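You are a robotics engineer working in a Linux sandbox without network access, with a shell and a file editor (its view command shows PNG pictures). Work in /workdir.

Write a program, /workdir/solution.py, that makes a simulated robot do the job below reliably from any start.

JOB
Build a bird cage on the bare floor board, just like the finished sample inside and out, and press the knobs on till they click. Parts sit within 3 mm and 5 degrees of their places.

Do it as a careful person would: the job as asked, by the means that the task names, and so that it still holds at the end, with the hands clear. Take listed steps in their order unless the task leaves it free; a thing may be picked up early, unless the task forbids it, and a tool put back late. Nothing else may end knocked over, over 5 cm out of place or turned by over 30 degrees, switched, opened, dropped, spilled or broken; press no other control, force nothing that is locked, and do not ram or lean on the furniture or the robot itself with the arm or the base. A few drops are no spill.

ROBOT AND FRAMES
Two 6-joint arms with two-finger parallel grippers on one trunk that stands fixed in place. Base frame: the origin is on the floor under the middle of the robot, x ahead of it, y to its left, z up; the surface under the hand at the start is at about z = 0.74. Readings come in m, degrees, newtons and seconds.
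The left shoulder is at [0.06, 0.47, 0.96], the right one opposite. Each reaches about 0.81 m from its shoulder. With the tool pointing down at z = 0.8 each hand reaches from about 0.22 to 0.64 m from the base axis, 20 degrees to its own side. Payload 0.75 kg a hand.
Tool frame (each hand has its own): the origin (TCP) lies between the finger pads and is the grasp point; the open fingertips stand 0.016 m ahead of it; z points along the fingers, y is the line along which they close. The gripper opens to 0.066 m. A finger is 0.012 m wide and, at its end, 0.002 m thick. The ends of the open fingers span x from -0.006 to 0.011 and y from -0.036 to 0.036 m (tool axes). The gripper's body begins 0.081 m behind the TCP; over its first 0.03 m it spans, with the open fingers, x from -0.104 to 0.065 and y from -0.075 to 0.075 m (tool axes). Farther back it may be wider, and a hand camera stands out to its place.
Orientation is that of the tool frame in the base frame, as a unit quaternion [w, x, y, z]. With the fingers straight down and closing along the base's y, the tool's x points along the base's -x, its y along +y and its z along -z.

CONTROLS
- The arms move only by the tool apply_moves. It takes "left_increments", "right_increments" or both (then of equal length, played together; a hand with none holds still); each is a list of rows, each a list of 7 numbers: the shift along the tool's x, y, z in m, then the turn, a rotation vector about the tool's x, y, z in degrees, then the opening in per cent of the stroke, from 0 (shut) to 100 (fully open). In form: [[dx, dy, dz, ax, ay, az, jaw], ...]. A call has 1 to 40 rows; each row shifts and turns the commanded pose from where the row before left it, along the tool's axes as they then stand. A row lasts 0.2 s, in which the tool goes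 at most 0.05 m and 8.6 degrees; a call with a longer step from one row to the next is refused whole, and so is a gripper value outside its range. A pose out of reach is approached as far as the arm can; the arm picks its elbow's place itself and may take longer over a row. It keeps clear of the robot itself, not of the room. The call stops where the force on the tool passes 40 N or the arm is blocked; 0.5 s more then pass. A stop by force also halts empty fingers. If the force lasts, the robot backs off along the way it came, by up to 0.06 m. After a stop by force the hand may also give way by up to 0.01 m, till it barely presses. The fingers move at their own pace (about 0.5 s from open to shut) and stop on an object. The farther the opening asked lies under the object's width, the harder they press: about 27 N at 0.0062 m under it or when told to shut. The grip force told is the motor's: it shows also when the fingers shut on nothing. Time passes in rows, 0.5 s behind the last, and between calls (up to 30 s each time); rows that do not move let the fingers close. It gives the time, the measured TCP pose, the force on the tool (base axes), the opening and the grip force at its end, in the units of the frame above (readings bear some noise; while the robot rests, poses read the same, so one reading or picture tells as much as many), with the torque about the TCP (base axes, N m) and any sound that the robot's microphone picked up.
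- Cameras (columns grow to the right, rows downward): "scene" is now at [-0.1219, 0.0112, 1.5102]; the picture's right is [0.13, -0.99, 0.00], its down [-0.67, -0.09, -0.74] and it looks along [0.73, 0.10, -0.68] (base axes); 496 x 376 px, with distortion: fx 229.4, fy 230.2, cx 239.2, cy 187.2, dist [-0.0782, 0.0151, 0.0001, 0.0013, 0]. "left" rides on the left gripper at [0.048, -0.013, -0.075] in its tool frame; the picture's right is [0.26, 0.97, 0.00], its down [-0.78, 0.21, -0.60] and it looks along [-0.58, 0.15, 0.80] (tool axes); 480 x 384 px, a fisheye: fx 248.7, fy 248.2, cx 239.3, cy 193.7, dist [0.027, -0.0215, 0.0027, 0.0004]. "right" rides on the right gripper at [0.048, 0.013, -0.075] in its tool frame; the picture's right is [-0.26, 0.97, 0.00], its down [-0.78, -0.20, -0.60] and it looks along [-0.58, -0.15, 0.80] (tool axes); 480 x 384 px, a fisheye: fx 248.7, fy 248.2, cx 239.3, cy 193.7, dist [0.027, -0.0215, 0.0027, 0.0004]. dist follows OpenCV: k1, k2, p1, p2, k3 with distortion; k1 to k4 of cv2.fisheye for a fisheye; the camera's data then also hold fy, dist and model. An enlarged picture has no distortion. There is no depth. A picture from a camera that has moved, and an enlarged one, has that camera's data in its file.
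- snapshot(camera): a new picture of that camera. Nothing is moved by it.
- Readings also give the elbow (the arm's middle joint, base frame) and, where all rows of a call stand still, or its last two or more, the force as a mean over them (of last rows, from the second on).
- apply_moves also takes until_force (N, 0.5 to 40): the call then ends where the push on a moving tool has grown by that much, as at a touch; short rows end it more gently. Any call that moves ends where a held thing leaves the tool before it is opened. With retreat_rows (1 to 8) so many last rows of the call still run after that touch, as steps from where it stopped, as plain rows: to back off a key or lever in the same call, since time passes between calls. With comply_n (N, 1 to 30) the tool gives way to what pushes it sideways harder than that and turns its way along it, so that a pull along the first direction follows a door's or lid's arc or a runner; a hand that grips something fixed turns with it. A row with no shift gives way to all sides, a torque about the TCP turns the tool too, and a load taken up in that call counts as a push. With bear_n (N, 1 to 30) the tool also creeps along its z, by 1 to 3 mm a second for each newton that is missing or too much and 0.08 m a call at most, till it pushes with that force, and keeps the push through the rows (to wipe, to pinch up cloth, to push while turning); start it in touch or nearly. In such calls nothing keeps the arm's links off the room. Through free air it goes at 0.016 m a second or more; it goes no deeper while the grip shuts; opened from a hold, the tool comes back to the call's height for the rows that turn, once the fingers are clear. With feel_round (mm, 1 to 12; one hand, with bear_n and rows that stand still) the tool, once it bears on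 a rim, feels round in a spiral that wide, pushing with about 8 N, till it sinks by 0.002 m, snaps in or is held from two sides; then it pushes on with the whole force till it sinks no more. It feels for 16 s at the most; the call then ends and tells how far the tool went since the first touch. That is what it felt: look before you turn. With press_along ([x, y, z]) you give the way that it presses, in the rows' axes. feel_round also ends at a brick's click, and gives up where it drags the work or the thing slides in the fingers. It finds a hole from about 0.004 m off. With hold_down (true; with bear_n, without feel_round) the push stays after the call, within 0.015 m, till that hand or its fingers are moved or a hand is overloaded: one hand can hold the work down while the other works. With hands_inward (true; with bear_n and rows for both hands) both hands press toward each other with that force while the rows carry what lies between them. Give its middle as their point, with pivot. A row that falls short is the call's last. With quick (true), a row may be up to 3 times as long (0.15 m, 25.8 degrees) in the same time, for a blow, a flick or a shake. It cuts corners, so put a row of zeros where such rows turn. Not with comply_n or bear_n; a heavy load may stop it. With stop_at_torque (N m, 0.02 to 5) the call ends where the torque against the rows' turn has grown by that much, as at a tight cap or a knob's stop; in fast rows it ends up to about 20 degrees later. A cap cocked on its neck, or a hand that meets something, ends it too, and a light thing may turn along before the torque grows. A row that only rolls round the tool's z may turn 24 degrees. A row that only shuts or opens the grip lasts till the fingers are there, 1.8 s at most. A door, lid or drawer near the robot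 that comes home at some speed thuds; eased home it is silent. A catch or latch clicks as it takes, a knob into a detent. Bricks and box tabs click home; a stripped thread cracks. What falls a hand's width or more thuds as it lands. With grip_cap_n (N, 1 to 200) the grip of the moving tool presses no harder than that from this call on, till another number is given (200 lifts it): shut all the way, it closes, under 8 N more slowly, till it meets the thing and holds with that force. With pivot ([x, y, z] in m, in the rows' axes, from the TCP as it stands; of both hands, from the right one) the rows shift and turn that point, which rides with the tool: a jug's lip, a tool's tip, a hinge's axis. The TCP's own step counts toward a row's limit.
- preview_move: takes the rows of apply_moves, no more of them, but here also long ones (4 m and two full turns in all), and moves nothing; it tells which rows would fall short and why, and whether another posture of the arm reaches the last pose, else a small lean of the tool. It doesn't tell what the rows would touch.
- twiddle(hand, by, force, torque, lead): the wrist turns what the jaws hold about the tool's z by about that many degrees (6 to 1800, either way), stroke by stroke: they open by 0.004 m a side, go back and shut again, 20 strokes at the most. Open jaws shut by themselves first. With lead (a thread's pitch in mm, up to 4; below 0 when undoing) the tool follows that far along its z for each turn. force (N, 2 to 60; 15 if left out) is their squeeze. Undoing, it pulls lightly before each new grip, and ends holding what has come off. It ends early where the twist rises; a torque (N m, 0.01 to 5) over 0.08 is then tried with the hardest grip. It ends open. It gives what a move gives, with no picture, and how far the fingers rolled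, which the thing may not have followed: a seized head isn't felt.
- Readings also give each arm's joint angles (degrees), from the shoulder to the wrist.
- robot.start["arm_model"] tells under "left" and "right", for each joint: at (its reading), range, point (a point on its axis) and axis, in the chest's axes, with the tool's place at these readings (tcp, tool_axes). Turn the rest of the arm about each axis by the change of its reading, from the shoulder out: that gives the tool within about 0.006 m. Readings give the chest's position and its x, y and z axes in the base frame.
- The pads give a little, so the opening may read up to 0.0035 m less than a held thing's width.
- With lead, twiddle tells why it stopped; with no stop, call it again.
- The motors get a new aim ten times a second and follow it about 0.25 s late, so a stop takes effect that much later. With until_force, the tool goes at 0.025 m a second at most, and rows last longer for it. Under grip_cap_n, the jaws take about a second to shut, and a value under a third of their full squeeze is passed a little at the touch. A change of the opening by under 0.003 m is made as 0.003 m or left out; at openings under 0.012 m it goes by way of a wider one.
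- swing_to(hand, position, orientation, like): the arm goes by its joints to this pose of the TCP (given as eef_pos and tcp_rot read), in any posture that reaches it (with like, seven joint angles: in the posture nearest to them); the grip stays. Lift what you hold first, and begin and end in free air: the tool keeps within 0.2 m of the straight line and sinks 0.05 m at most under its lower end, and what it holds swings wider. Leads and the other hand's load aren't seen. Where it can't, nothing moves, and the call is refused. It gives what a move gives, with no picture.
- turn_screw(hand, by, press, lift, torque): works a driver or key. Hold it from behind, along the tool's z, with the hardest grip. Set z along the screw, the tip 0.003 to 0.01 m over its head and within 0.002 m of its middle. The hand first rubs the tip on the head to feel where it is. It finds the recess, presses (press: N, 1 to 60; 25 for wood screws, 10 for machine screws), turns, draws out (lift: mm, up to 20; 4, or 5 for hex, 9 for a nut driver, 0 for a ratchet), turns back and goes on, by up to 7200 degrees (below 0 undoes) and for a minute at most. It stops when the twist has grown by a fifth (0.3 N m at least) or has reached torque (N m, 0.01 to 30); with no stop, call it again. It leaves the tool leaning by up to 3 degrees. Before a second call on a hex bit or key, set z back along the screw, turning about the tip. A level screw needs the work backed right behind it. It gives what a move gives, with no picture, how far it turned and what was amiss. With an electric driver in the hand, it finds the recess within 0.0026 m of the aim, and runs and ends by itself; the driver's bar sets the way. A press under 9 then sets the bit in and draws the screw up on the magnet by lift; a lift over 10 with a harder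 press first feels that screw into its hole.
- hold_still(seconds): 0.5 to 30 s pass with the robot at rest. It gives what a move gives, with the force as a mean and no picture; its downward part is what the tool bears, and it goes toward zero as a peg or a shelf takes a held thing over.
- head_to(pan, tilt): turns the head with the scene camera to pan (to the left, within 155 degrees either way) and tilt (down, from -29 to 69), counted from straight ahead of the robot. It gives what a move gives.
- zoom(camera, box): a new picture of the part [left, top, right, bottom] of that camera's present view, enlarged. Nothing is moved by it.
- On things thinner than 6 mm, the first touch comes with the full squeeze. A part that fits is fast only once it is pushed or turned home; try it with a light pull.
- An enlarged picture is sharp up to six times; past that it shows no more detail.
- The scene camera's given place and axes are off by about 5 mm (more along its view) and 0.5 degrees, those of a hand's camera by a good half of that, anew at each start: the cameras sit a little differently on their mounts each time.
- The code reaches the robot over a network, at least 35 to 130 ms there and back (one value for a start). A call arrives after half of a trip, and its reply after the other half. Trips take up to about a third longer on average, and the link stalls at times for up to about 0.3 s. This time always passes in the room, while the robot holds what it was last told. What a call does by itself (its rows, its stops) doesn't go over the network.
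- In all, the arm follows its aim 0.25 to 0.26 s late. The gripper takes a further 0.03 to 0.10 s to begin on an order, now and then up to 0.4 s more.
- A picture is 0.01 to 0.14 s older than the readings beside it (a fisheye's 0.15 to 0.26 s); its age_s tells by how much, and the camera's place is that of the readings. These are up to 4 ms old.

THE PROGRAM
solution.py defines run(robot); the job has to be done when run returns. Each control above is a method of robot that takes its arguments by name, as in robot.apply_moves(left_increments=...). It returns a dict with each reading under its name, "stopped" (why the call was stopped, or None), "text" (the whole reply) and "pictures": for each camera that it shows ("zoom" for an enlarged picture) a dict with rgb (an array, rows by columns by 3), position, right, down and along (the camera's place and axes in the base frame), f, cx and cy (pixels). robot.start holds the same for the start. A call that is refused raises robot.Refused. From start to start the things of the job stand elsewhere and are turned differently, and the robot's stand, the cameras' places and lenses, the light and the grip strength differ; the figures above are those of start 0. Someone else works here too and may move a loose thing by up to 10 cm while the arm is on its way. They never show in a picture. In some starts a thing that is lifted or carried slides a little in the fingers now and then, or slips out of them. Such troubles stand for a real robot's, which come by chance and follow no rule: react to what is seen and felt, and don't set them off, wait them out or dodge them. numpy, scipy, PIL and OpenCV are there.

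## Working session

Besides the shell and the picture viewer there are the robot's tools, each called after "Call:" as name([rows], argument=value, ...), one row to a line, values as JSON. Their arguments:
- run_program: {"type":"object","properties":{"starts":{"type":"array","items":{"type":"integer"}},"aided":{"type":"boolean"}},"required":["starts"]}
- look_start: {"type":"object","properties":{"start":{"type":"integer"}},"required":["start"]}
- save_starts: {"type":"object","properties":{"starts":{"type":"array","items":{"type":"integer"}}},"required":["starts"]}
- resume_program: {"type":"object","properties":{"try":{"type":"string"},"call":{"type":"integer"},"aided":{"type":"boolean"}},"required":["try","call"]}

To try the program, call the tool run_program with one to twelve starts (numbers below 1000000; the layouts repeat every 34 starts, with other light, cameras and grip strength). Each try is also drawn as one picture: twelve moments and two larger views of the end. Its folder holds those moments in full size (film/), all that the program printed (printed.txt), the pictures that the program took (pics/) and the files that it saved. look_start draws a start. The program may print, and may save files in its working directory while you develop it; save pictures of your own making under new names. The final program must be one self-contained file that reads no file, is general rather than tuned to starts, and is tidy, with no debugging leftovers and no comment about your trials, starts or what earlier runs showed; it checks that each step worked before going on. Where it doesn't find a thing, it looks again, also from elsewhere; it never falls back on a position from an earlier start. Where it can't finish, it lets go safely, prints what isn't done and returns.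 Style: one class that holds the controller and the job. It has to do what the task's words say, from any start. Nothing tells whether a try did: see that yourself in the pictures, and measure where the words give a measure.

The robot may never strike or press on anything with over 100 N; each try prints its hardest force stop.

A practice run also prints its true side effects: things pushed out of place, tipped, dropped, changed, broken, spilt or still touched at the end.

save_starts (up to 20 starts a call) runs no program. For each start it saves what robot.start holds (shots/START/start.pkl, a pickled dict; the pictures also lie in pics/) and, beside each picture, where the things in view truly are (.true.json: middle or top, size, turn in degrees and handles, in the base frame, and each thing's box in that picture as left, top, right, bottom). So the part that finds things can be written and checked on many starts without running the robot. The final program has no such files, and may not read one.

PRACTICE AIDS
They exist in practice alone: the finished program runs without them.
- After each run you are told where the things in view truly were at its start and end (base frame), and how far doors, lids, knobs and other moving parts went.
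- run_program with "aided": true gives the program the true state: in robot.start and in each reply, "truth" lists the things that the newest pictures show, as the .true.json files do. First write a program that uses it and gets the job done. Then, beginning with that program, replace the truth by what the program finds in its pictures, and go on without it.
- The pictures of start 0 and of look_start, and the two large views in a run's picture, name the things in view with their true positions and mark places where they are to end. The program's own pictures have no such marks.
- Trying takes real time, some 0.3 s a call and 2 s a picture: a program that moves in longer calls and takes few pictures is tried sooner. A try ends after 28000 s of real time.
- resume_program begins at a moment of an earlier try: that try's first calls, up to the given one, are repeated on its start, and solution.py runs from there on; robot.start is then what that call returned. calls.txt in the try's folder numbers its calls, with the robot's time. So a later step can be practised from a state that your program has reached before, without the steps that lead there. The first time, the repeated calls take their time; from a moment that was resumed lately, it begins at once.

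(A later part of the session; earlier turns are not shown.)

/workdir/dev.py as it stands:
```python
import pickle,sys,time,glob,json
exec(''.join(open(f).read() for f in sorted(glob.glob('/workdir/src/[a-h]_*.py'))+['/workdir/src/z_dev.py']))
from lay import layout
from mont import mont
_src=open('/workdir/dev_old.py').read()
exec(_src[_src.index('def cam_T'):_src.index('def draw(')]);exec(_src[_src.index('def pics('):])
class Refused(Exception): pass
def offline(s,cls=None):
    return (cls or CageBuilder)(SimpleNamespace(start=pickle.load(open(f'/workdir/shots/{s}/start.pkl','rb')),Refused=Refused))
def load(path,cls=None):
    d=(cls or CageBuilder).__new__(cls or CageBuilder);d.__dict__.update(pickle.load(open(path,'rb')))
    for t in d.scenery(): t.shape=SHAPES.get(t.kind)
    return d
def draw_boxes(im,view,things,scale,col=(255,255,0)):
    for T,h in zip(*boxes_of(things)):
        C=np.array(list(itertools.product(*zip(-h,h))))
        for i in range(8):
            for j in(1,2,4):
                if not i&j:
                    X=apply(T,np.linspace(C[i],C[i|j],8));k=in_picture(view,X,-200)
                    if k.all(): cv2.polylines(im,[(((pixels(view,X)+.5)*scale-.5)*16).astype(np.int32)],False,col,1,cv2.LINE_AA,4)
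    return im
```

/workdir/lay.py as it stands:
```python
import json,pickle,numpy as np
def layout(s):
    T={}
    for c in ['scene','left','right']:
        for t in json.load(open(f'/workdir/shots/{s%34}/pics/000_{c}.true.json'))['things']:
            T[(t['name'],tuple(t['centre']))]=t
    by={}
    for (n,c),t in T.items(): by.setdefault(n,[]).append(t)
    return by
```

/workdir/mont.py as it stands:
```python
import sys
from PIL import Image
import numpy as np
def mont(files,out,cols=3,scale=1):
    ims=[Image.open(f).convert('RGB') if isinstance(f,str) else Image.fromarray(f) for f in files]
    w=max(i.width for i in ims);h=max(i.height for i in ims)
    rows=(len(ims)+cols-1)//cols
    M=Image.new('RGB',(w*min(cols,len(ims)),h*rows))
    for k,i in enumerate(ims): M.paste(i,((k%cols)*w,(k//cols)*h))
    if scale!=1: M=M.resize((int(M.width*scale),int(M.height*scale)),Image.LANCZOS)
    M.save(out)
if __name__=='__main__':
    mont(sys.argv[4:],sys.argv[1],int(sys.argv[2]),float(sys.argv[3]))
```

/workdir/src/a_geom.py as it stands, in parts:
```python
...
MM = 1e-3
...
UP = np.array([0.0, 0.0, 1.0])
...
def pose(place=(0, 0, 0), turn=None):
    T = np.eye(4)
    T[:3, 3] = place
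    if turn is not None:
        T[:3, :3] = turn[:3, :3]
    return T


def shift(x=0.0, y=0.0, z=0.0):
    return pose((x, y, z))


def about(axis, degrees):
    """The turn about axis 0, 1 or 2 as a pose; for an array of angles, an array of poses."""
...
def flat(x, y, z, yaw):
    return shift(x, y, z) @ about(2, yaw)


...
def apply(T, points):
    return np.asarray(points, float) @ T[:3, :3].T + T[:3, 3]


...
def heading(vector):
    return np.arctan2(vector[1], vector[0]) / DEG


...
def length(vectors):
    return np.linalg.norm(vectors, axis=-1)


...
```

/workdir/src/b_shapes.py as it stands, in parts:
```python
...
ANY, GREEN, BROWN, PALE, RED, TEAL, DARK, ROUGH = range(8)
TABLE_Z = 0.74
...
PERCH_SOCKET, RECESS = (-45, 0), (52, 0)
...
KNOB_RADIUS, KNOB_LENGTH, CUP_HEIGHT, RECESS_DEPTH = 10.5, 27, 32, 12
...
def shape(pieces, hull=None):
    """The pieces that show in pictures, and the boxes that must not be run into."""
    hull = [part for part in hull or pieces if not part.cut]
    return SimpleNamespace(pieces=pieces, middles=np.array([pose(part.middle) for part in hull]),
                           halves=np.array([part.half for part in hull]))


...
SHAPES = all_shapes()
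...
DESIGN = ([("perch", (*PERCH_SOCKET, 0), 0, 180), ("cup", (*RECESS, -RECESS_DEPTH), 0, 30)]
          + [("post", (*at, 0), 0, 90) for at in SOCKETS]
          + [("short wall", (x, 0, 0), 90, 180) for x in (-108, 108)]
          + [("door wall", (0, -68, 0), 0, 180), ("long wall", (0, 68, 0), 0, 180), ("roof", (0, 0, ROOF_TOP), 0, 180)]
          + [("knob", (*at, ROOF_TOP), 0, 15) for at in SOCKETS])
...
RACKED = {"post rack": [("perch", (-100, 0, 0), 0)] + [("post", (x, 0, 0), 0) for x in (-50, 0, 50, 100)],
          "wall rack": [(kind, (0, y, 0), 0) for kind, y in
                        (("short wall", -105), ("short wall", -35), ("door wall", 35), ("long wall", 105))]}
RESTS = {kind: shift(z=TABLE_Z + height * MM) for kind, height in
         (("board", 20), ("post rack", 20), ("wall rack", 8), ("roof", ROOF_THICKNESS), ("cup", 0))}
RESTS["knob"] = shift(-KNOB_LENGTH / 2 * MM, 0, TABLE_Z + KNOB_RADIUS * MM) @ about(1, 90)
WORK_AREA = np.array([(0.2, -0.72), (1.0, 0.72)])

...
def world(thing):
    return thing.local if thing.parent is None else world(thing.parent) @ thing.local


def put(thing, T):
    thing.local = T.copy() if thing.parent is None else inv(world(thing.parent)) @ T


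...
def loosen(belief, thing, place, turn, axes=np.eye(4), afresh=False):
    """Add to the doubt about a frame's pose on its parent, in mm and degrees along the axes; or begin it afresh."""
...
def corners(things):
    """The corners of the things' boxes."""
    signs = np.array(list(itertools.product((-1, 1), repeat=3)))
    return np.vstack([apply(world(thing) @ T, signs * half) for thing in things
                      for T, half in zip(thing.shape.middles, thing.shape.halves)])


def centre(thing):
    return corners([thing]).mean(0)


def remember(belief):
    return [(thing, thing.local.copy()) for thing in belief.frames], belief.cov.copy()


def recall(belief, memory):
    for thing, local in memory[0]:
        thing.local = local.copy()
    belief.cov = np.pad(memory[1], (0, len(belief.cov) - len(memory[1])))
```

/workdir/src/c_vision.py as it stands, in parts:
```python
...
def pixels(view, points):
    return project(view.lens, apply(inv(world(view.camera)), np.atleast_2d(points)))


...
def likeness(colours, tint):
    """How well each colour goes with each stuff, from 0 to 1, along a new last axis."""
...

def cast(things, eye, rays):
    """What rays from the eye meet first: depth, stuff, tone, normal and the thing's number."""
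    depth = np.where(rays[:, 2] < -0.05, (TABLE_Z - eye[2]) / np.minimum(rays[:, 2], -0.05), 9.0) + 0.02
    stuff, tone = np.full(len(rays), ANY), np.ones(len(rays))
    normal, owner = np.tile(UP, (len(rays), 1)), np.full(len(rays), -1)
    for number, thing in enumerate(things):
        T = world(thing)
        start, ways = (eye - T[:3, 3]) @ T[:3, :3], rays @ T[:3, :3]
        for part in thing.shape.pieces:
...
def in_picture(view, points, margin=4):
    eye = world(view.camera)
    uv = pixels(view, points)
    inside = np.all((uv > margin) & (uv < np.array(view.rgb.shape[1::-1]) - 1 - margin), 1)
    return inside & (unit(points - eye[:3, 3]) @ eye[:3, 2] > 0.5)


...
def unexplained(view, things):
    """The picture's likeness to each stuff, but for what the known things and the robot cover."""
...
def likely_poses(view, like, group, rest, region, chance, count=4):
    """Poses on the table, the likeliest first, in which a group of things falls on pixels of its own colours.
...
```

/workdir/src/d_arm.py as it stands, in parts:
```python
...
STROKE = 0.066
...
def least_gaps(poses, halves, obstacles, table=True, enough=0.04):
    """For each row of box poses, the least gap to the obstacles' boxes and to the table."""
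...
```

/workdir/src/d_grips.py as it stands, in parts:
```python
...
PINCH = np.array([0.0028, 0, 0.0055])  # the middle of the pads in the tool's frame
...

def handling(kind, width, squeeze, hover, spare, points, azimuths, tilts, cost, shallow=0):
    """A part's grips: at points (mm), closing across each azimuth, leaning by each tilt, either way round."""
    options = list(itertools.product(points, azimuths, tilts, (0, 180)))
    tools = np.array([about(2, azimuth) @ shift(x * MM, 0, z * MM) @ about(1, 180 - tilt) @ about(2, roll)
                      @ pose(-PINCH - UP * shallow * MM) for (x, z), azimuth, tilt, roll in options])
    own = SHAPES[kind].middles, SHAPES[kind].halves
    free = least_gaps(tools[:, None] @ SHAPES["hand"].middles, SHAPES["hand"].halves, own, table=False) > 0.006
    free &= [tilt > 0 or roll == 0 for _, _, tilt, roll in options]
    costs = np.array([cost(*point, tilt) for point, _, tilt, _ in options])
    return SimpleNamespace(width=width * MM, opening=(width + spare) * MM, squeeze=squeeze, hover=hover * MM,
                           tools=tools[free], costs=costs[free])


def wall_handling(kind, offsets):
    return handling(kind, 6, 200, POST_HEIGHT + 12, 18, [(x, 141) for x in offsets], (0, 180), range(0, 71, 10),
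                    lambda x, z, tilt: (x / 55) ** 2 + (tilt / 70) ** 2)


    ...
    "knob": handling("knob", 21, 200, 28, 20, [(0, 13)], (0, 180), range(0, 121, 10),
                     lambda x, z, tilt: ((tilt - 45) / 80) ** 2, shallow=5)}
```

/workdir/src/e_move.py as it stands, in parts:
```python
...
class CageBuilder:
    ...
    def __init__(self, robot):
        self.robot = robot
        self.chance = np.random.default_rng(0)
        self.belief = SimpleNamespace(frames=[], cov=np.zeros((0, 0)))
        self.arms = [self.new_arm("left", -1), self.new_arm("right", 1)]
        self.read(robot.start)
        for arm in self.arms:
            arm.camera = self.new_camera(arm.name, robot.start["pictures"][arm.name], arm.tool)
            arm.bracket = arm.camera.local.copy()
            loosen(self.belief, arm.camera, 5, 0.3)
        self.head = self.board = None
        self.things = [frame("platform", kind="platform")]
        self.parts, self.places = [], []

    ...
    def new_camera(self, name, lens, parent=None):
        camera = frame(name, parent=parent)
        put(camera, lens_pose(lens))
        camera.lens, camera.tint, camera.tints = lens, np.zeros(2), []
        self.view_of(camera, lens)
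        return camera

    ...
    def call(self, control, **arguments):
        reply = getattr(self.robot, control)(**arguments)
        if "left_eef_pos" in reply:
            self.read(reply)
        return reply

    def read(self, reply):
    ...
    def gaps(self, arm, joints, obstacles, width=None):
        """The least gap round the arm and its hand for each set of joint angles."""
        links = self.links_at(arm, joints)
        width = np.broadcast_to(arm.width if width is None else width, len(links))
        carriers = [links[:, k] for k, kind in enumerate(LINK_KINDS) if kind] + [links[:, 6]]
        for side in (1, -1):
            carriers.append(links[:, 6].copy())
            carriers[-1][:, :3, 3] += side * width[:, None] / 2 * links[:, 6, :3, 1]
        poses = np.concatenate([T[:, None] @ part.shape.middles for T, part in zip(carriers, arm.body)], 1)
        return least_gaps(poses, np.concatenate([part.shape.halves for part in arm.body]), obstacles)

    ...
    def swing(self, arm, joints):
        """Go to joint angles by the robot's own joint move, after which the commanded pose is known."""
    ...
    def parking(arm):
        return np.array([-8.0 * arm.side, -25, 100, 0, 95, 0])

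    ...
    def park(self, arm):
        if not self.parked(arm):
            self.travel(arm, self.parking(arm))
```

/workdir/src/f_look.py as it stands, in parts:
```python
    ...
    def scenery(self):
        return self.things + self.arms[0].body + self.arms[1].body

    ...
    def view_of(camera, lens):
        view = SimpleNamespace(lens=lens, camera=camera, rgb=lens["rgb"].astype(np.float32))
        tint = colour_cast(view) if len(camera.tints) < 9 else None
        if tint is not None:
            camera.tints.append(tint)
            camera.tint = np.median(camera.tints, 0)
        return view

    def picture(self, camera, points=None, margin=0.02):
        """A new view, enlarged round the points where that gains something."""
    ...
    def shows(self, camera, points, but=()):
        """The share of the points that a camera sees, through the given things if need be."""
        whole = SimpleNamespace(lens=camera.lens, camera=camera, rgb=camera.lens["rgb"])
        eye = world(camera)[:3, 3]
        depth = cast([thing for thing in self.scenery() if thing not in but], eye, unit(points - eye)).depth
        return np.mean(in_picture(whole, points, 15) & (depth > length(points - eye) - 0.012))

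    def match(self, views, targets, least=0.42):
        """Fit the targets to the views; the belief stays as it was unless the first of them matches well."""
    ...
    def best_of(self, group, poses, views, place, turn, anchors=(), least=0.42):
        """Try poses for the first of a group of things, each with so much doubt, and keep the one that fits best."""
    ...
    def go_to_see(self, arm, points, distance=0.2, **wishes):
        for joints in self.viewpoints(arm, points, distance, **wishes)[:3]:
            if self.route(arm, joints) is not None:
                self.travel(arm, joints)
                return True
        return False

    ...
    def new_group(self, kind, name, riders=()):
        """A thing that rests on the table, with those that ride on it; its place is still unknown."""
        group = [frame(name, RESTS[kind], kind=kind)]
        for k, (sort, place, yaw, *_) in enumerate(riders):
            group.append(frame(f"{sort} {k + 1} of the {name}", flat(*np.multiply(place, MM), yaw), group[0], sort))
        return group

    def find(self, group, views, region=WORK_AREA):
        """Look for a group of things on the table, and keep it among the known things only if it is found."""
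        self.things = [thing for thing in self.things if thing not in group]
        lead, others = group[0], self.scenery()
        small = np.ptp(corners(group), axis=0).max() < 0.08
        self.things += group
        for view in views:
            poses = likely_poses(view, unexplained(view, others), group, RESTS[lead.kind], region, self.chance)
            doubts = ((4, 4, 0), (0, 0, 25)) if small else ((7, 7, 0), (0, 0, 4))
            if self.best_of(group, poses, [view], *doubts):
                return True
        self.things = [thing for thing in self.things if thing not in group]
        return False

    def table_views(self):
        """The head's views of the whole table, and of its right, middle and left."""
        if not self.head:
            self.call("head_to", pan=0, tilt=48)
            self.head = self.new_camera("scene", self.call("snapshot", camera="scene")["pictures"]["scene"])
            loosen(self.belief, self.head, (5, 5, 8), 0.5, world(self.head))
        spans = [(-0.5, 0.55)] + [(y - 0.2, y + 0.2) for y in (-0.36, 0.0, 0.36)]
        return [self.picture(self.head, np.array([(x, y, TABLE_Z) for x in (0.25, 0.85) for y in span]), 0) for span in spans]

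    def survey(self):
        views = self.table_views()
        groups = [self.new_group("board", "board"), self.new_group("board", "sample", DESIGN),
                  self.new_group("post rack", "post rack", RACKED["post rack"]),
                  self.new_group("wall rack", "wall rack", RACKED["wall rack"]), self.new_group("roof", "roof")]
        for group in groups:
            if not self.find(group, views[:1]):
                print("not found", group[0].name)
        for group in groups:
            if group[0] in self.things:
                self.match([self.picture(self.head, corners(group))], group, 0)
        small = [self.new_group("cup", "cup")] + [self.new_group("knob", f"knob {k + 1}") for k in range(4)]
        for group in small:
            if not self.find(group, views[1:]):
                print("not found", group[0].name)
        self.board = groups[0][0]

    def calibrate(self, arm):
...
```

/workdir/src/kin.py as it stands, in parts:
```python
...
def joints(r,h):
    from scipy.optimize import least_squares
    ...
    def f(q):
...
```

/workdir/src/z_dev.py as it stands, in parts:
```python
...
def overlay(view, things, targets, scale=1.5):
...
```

```bash
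cd /workdir
python3 - <<'E'
s=open('src/f_look.py').read()
a=s.index('    def find(self, group')
s=s[:a]+'''    def find(self, group, views, region=WORK_AREA):
        """Look for a group of things on the table, and keep it among the known things only if it is found."""
        lead, small = group[0], np.ptp(corners(group), axis=0).max() < 0.08
        self.things = [thing for thing in self.things if thing not in group]
        others = self.scenery()
        self.things += group
        loosen(self.belief, lead, 0, 0)
        memory = remember(self.belief)
        for view in views:
            poses = likely_poses(view, unexplained(view, others), group, RESTS[lead.kind], region, self.chance)
            if lead.kind == "knob":
                poses = [spun for T in poses for spun in knob_turns(T, 45)]
            if self.best_of(group, poses, [view], *(((3, 3, 0), (0, 0, 20)) if small else ((7, 7, 0), (0, 0, 4)))):
                found = world(lead).copy()
                recall(self.belief, memory)
                put(lead, found)
                loosen(self.belief, lead, (4, 4, 0) if small else (8, 8, 0), (0, 0, 15 if small else 2), afresh=True)
                return True
        self.things = [thing for thing in self.things if thing not in group]
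        return False

    def table_view(self, low, high):
        spots = np.array([(x, y, TABLE_Z) for x in (0.22, 0.88) for y in (low, high)])
        return self.picture(self.head, spots, 0)

    def survey(self):
        """Find the large things, calibrate the arms on them, and find the small ones."""
        for arm in self.arms:
            self.match([self.view_of(arm.camera, arm.camera.lens)], arm.fingers)
            loosen(self.belief, arm.camera, (0.15, 0.15, 0.6), 0, world(arm.tool))
            self.swing(arm, self.parking(arm))
        self.call("head_to", pan=0, tilt=48)
        self.head = self.new_camera("scene", self.call("snapshot", camera="scene")["pictures"]["scene"])
        loosen(self.belief, self.head, (5, 5, 8), 0.5, world(self.head))
        view = self.table_view(-0.5, 0.55)
        large = [self.new_group("board", "board"), self.new_group("board", "sample", DESIGN),
                 *[self.new_group(kind, kind, RACKED[kind]) for kind in RACKED], self.new_group("roof", "roof")]
        small = [self.new_group("cup", "cup")] + [self.new_group("knob", f"knob {k + 1}") for k in range(4)]
        self.board = large[0][0]
        self.parts = [thing for group in large[2:] + small for thing in group if thing.kind not in RACKED]
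        for group in large:
            if not self.find(group, [view]):
                raise RuntimeError(f"the {group[0].name} isn't found")
        for group in large:
            for thing in group[1:]:
                if thing in self.parts:
                    self.seat(thing, thing.parent, world(thing))
            self.match([self.picture(self.head, corners(group))], group)
        for arm in self.arms:
            self.calibrate(arm, [thing for group in large for thing in group])
        self.table = table_outline(self.picture(self.head))
        views = [self.table_view(y - 0.2, y + 0.2) for y in (0.0, -0.36, 0.36)]
        for group in small:
            self.find(group, views)

    def calibrate(self, arm, targets):
        """Find the joints' errors from views of known things, taken in postures that differ much."""
        visited = [arm.joints]

        def sameness(_, joints):
            return -np.minimum(length((joints[:, None] - visited) * (2, 1, 1, 1, 1, 0.5)).min(1), 90) / 30

        for _ in range(4):
            if self.go_to_see(arm, corners([self.board]), 0.28, preference=sameness):
                visited.append(arm.joints)
                self.match([self.picture(arm.camera)], targets)
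        self.park(arm)

    def seat(self, part, holder, T):
        """Take it that the part sits in its holder at this pose, but for its play."""
        part.parent = holder
        put(part, T)
        place, turn = PLAY[part.kind.split()[-1]]
        loosen(self.belief, part, place, turn, T, afresh=True)
        if holder.kind == "wall rack":
            loosen(self.belief, part, (2, 0, 0), (2, 0, 0), T)

    def views_of(self, points, but=(), margin=0.02):
        """Views from all cameras that have a fair share of the points in sight."""
        views = []
        for camera in [self.head] + [arm.camera for arm in self.arms]:
            seen = self.shows(camera, points, but)
            if seen.mean() > 0.25 and (camera is self.head or length(world(camera)[:3, 3] - points.mean(0)) < 0.42):
                views.append(self.picture(camera, points[seen], margin))
        return views

'''
s=s.replace('''        """The share of the points that a camera sees, through the given things if need be."""''','''        """Which of the points a camera sees, through the given things if need be."""''')
s=s.replace("return np.mean(in_picture(whole, points, 15) & (depth > length(points - eye) - 0.012))","return in_picture(whole, points, 15) & (depth > length(points - eye) - 0.012)")
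open('src/f_look.py','w').write(s)

s=open('src/b_shapes.py').read()
s=s.replace('''WORK_AREA =''','''# How far each part may sit from its nominal pose in its holder, along and about its own axes (mm, degrees).
PLAY = {"post": ((0.4, 0.4, 0.1), (0.3, 0.3, 2.5)), "perch": ((0.4, 0.4, 0.1), (0.3, 0.3, 2.5)),
        "wall": ((0.6, 0.6, 0.1), (0.4, 0.1, 0.5)), "cup": ((0.8, 0.8, 0.1), 0), "knob": (0.6, 0.5),
        "roof": ((0.8, 0.8, 0.2), (0.1, 0.1, 0.5))}
WORK_AREA =''')
s=s.replace('''def centre(thing):
    return corners([thing]).mean(0)
''','''def centre(thing):
    points = corners([thing])
    return (points.min(0) + points.max(0)) / 2


def samples(thing, T=None):
    """Points spread through a thing's boxes, where it is or at the given pose."""
    grid = np.array(list(itertools.product((-1, 0, 1), repeat=3)))
    return np.vstack([apply((world(thing) if T is None else T) @ middle, grid * half)
                      for middle, half in zip(thing.shape.middles, thing.shape.halves)])


def knob_turns(T, step):
    """A lying knob turned about its middle by all multiples of the step."""
    x, y, _ = apply(T, (0, 0, KNOB_LENGTH / 2 * MM))
    return flat(x, y, 0, heading(T[:, 2]) + np.arange(0, 360, step)) @ RESTS["knob"]
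''')
open('src/b_shapes.py','w').write(s)

s=open('src/c_vision.py').read()
s=s.replace('''def cast(things, eye, rays):''','''def table_outline(view):
    """The table's top as half planes: a point (x, y, 1) times each row is negative inside."""
    spots = np.stack(np.meshgrid(np.arange(0.17, 1.0, 0.004), np.arange(-0.75, 0.75, 0.004), [TABLE_Z]), -1)[:, :, 0]
    uv = pixels(view, spots.reshape(-1, 3)).reshape(*spots.shape[:2], 2).astype(np.float32)
    green = likeness(cv2.remap(view.rgb, uv, None, cv2.INTER_LINEAR), view.camera.tint)[..., GREEN] > 0.4
    labels = ndimage.label(ndimage.binary_opening(green, iterations=3))[0]
    return ConvexHull(spots[labels == np.bincount(labels[labels > 0]).argmax(), :2]).equations


def cast(things, eye, rays):''')
open('src/c_vision.py','w').write(s)

s=open('src/d_grips.py').read()
a=s.index('def handling(');b=s.index('def wall_handling')
s=s[:a]+'''def handling(kind, width, squeeze, hover, spare, points, azimuths, tilts, cost, shallow=0, upright=np.eye(4)):
    """A thing's grips: at points (mm), closing across each azimuth, leaning by each tilt, either way round."""
    options = list(itertools.product(points, azimuths, tilts, (0, 180)))
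    tools = np.array([upright @ about(2, azimuth) @ shift(x * MM, 0, z * MM) @ about(1, 180 - tilt) @ about(2, roll)
                      @ pose(-PINCH - UP * shallow * MM) for (x, z), azimuth, tilt, roll in options])
    own = SHAPES[kind].middles, SHAPES[kind].halves
    free = least_gaps(tools[:, None] @ SHAPES["hand"].middles, SHAPES["hand"].halves, own, table=False) > 0.006
    free &= [tilt > 0 or roll == 0 for _, _, tilt, roll in options]
    costs = np.array([cost(*point, tilt) for point, _, tilt, _ in options])
    return SimpleNamespace(width=width * MM, opening=(width + spare) * MM, squeeze=squeeze, hover=hover * MM,
                           tools=tools[free], costs=costs[free])


'''+s[b:]
s=s.replace('''shallow=5)}''','''shallow=5),
    # The board is dragged by fingers that spread in the cup's recess, the wall rack by one of its rails.
    "board": handling("board", 30, 200, 0, -24, [(0, -3)], range(0, 360, 15), range(0, 46, 15),
                      lambda x, z, tilt: (tilt / 35) ** 2, shallow=6, upright=shift(RECESS[0] * MM))}''')
open('src/d_grips.py','w').write(s)
s=open('src/e_move.py').read()
s=s.replace("self.head = self.board = None","self.head = self.board = self.table = None")
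s=s.replace("arm.width if width is None else width","max(arm.width, arm.jaw * STROKE / 100) if width is None else width")
open('src/e_move.py','w').write(s)
E
python3 - <<'E'
from dev import *
import matplotlib; matplotlib.use('Agg')
ims=[]
for s in range(34):
    d=offline(s);cam=d.new_camera('scene',d.robot.start['pictures']['scene']);v=d.view_of(cam,cam.lens)
    H=table_outline(v);xs=np.arange(.15,.4,.002)
    front=[xs[np.argmax((np.c_[xs,xs*0+y,xs*0+1]@H.T).max(1)<0)] for y in(-.4,0,.4)]
    L=layout(s);print(s,np.round(front,3)*1000,min(t['centre'][0] for t in L['corner knob']+L['seed cup']),end=' | ' if s%3<2 else '\n')
    if s%3==0:
        im=cam.lens['rgb'].copy();G=np.stack(np.meshgrid(np.arange(.15,1.05,.003),np.arange(-.8,.8,.003)),-1).reshape(-1,2)
        e=(np.c_[G,np.ones(len(G))]@H.T).max(1);uv=pixels(v,np.c_[G,np.full(len(G),.74)][abs(e)<.002]).round().astype(int)
        uv=uv[(uv>=0).all(1)&(uv[:,0]<496)&(uv[:,1]<376)];im[uv[:,1],uv[:,0]]=(255,0,255);ims.append(im[100:340])
mont(ims,'m.png',4,1)
E
```

```text
Traceback (most recent call last):
  File "<stdin>", line 2, in <module>
ModuleNotFoundError: No module named 'matplotlib'
```

View /workdir/m.png

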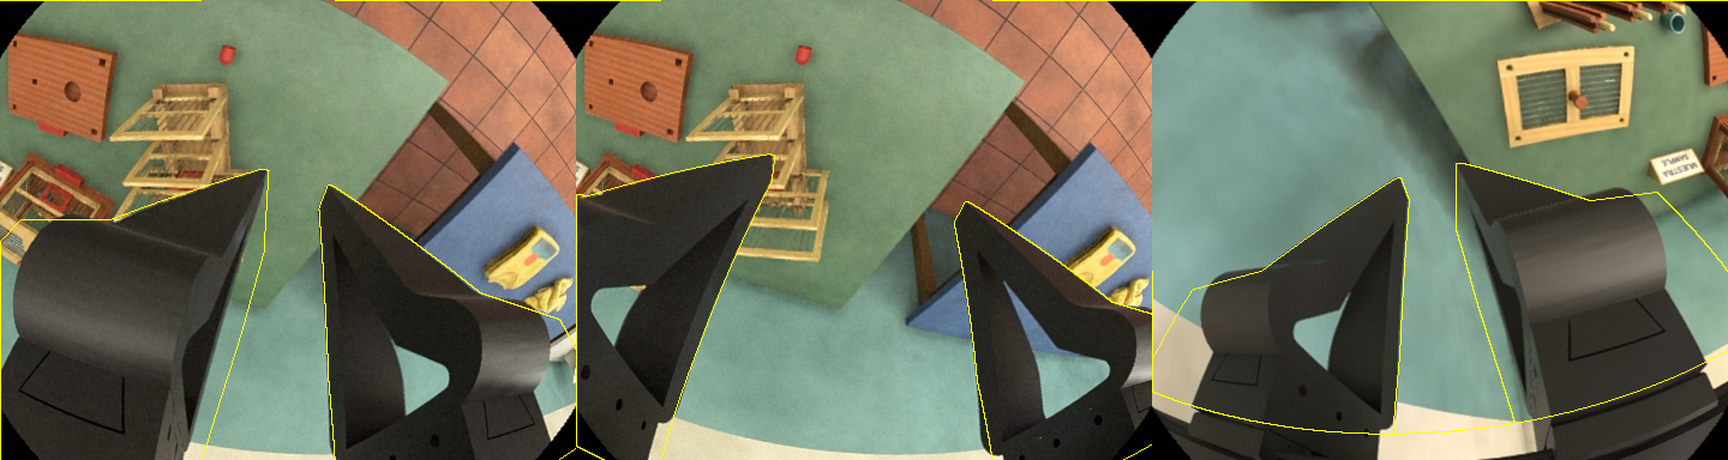

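```bash
cd /workdir && python3 - <<'E'
from dev import *
ims=[]
for s in range(34):
    d=offline(s);cam=d.new_camera('scene',d.robot.start['pictures']['scene']);v=d.view_of(cam,cam.lens)
    H=table_outline(v);xs=np.arange(.15,.4,.002)
    front=[xs[np.argmax((np.c_[xs,xs*0+y,xs*0+1]@H.T).max(1)<0)] for y in(-.4,0,.4)]
    L=layout(s);print(s,np.round(front,3)*1000,min(t['centre'][0] for t in L['corner knob']+L['seed cup']),end=' | ' if s%3<2 else '\n')
    if s%4==1:
        im=cam.lens['rgb'].copy();G=np.stack(np.meshgrid(np.arange(.15,1.05,.003),np.arange(-.8,.8,.003)),-1).reshape(-1,2)
        e=(np.c_[G,np.ones(len(G))]@H.T).max(1);uv=pixels(v,np.c_[G,np.full(len(G),.74)][abs(e)<.002]).round().astype(int)
        uv=uv[(uv>=0).all(1)&(uv[:,0]<496)&(uv[:,1]<376)];im[uv[:,1],uv[:,0]]=(255,0,255);ims.append(im[100:340])
mont(ims,'m.png',3,1)
E
```

```text
0 [232. 232. 234.] 0.262 | 1 [216. 220. 226.] 0.289 | 2 [236. 282. 326.] 0.396
3 [224. 224. 226.] 0.283 | 4 [220. 242. 262.] 0.376 | 5 [220. 220. 220.] 0.28
6 [234. 250. 268.] 0.306 | 7 [228. 246. 264.] 0.318 | 8 [224. 228. 230.] 0.273
9 [266. 274. 280.] 0.328 | 10 [316. 326. 336.] 0.37 | 11 [212. 216. 220.] 0.304
12 [238. 258. 276.] 0.316 | 13 [222. 246. 270.] 0.317 | 14 [216. 220. 224.] 0.272
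15 [228. 250. 274.] 0.345 | 16 [228. 228. 230.] 0.285 | 17 [264. 268. 274.] 0.329
18 [274. 272. 272.] 0.318 | 19 [224. 224. 226.] 0.314 | 20 [226. 242. 258.] 0.323
21 [224. 224. 226.] 0.288 | 22 [226. 250. 274.] 0.355 | 23 [232. 252. 272.] 0.32
24 [218. 242. 264.] 0.329 | 25 [216. 254. 294.] 0.366 | 26 [242. 262. 282.] 0.337
27 [228. 232. 236.] 0.279 | 28 [224. 260. 298.] 0.385 | 29 [230. 266. 304.] 0.362
30 [230. 250. 272.] 0.319 | 31 [228. 234. 242.] 0.263 | 32 [232. 250. 268.] 0.34
33 [216. 216. 218.] 0.267 | 
```

View /workdir/m.png

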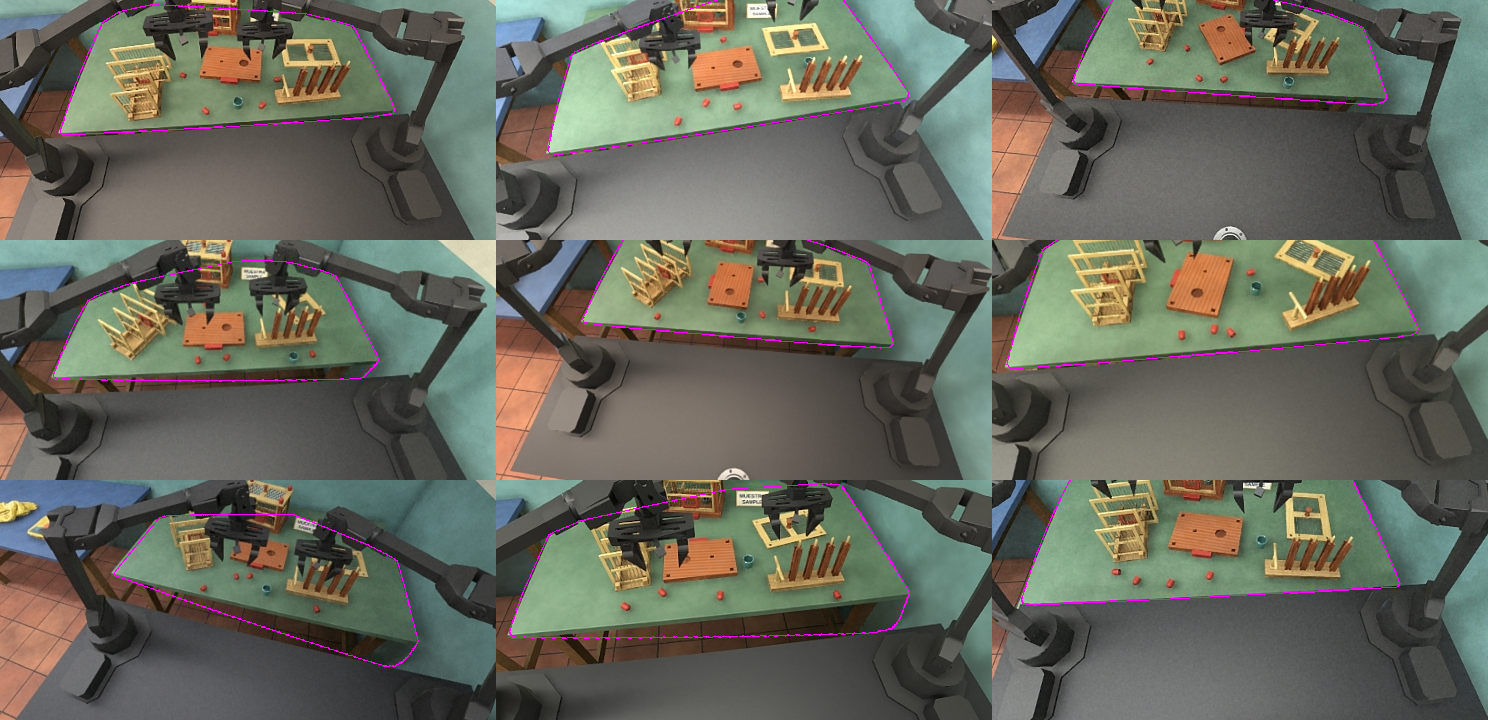

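```bash
cd /workdir && python3 - <<'E'
s=open('src/c_vision.py').read()
a=s.index('def table_outline');b=s.index('def cast(things')
s=s[:a]+'''def table_edge(view):
    """The table's front edge, as the line that gives x from y."""
    xs, ys = np.arange(0.17, 0.6, 0.003), np.arange(-0.36, 0.4, 0.008)
    spots = np.array([(x, y, TABLE_Z - 0.025) for y in ys for x in xs])
    uv = pixels(view, spots).reshape(len(ys), len(xs), 2).astype(np.float32)
    green = likeness(cv2.remap(view.rgb, uv, None, cv2.INTER_LINEAR), view.camera.tint)[..., GREEN] > 0.4
    fronts = xs[ndimage.binary_opening(green, np.ones((3, 5))).argmax(1)]
    half = len(ys) // 2
    slope = np.median((fronts[-half:] - fronts[:half]) / (ys[-half:] - ys[:half]))
    return np.poly1d([slope, np.median(fronts - slope * ys) + 0.005])


'''+s[b:]
open('src/c_vision.py','w').write(s)
s=open('src/f_look.py').read()
s=s.replace("self.table = table_outline(","self.edge = table_edge(")
s=s.replace('''        self.parts = [thing''','''        self.places = self.new_group("board", "design", DESIGN)[1:]
        for place, (*_, symmetry) in zip(self.places, DESIGN):
            place.parent, place.symmetry, place.part = self.board, symmetry, None
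        self.parts = [thing''')
open('src/f_look.py','w').write(s)
s=open('src/e_move.py').read()
s=s.replace("self.table = None","self.edge = None")
open('src/e_move.py','w').write(s)
E
python3 - <<'E'
from dev import *
for s in range(34):
    d=offline(s);cam=d.new_camera('scene',d.robot.start['pictures']['scene']);v=d.view_of(cam,cam.lens)
    H=table_edge(v)
    L=layout(s);print(s,np.round(H([-.4,0,.4]),3)*1000,min(t['centre'][0] for t in L['corner knob']+L['seed cup']),end=' | ' if s%4<3 else '\n')
E
```

```text
0 [253. 257. 260.] 0.262 | 1 [244. 247. 250.] 0.289 | 2 [351. 358. 364.] 0.396 | 3 [246. 252. 258.] 0.283
4 [290. 293. 296.] 0.376 | 5 [241. 241. 241.] 0.28 | 6 [301. 301. 301.] 0.306 | 7 [293. 296. 300.] 0.318
8 [246. 249. 252.] 0.273 | 9 [302. 305. 308.] 0.328 | 10 [345. 354. 363.] 0.37 | 11 [235. 241. 247.] 0.304
12 [305. 309. 312.] 0.316 | 13 [298. 301. 304.] 0.317 | 14 [237. 244. 250.] 0.272 | 15 [296. 303. 309.] 0.345
16 [250. 250. 250.] 0.285 | 17 [290. 296. 302.] 0.329 | 18 [300. 297. 294.] 0.318 | 19 [243. 246. 249.] 0.314
20 [292. 292. 292.] 0.323 | 21 [242. 248. 255.] 0.288 | 22 [299. 305. 311.] 0.355 | 23 [299. 302. 305.] 0.32
24 [291. 294. 297.] 0.329 | 25 [340. 343. 346.] 0.366 | 26 [312. 315. 318.] 0.337 | 27 [252. 255. 259.] 0.279
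28 [346. 346. 346.] 0.385 | 29 [350. 347. 344.] 0.362 | 30 [298. 298. 298.] 0.319 | 31 [249. 258. 267.] 0.263
32 [301. 301. 301.] 0.34 | 33 [234. 237. 240.] 0.267 | 
```

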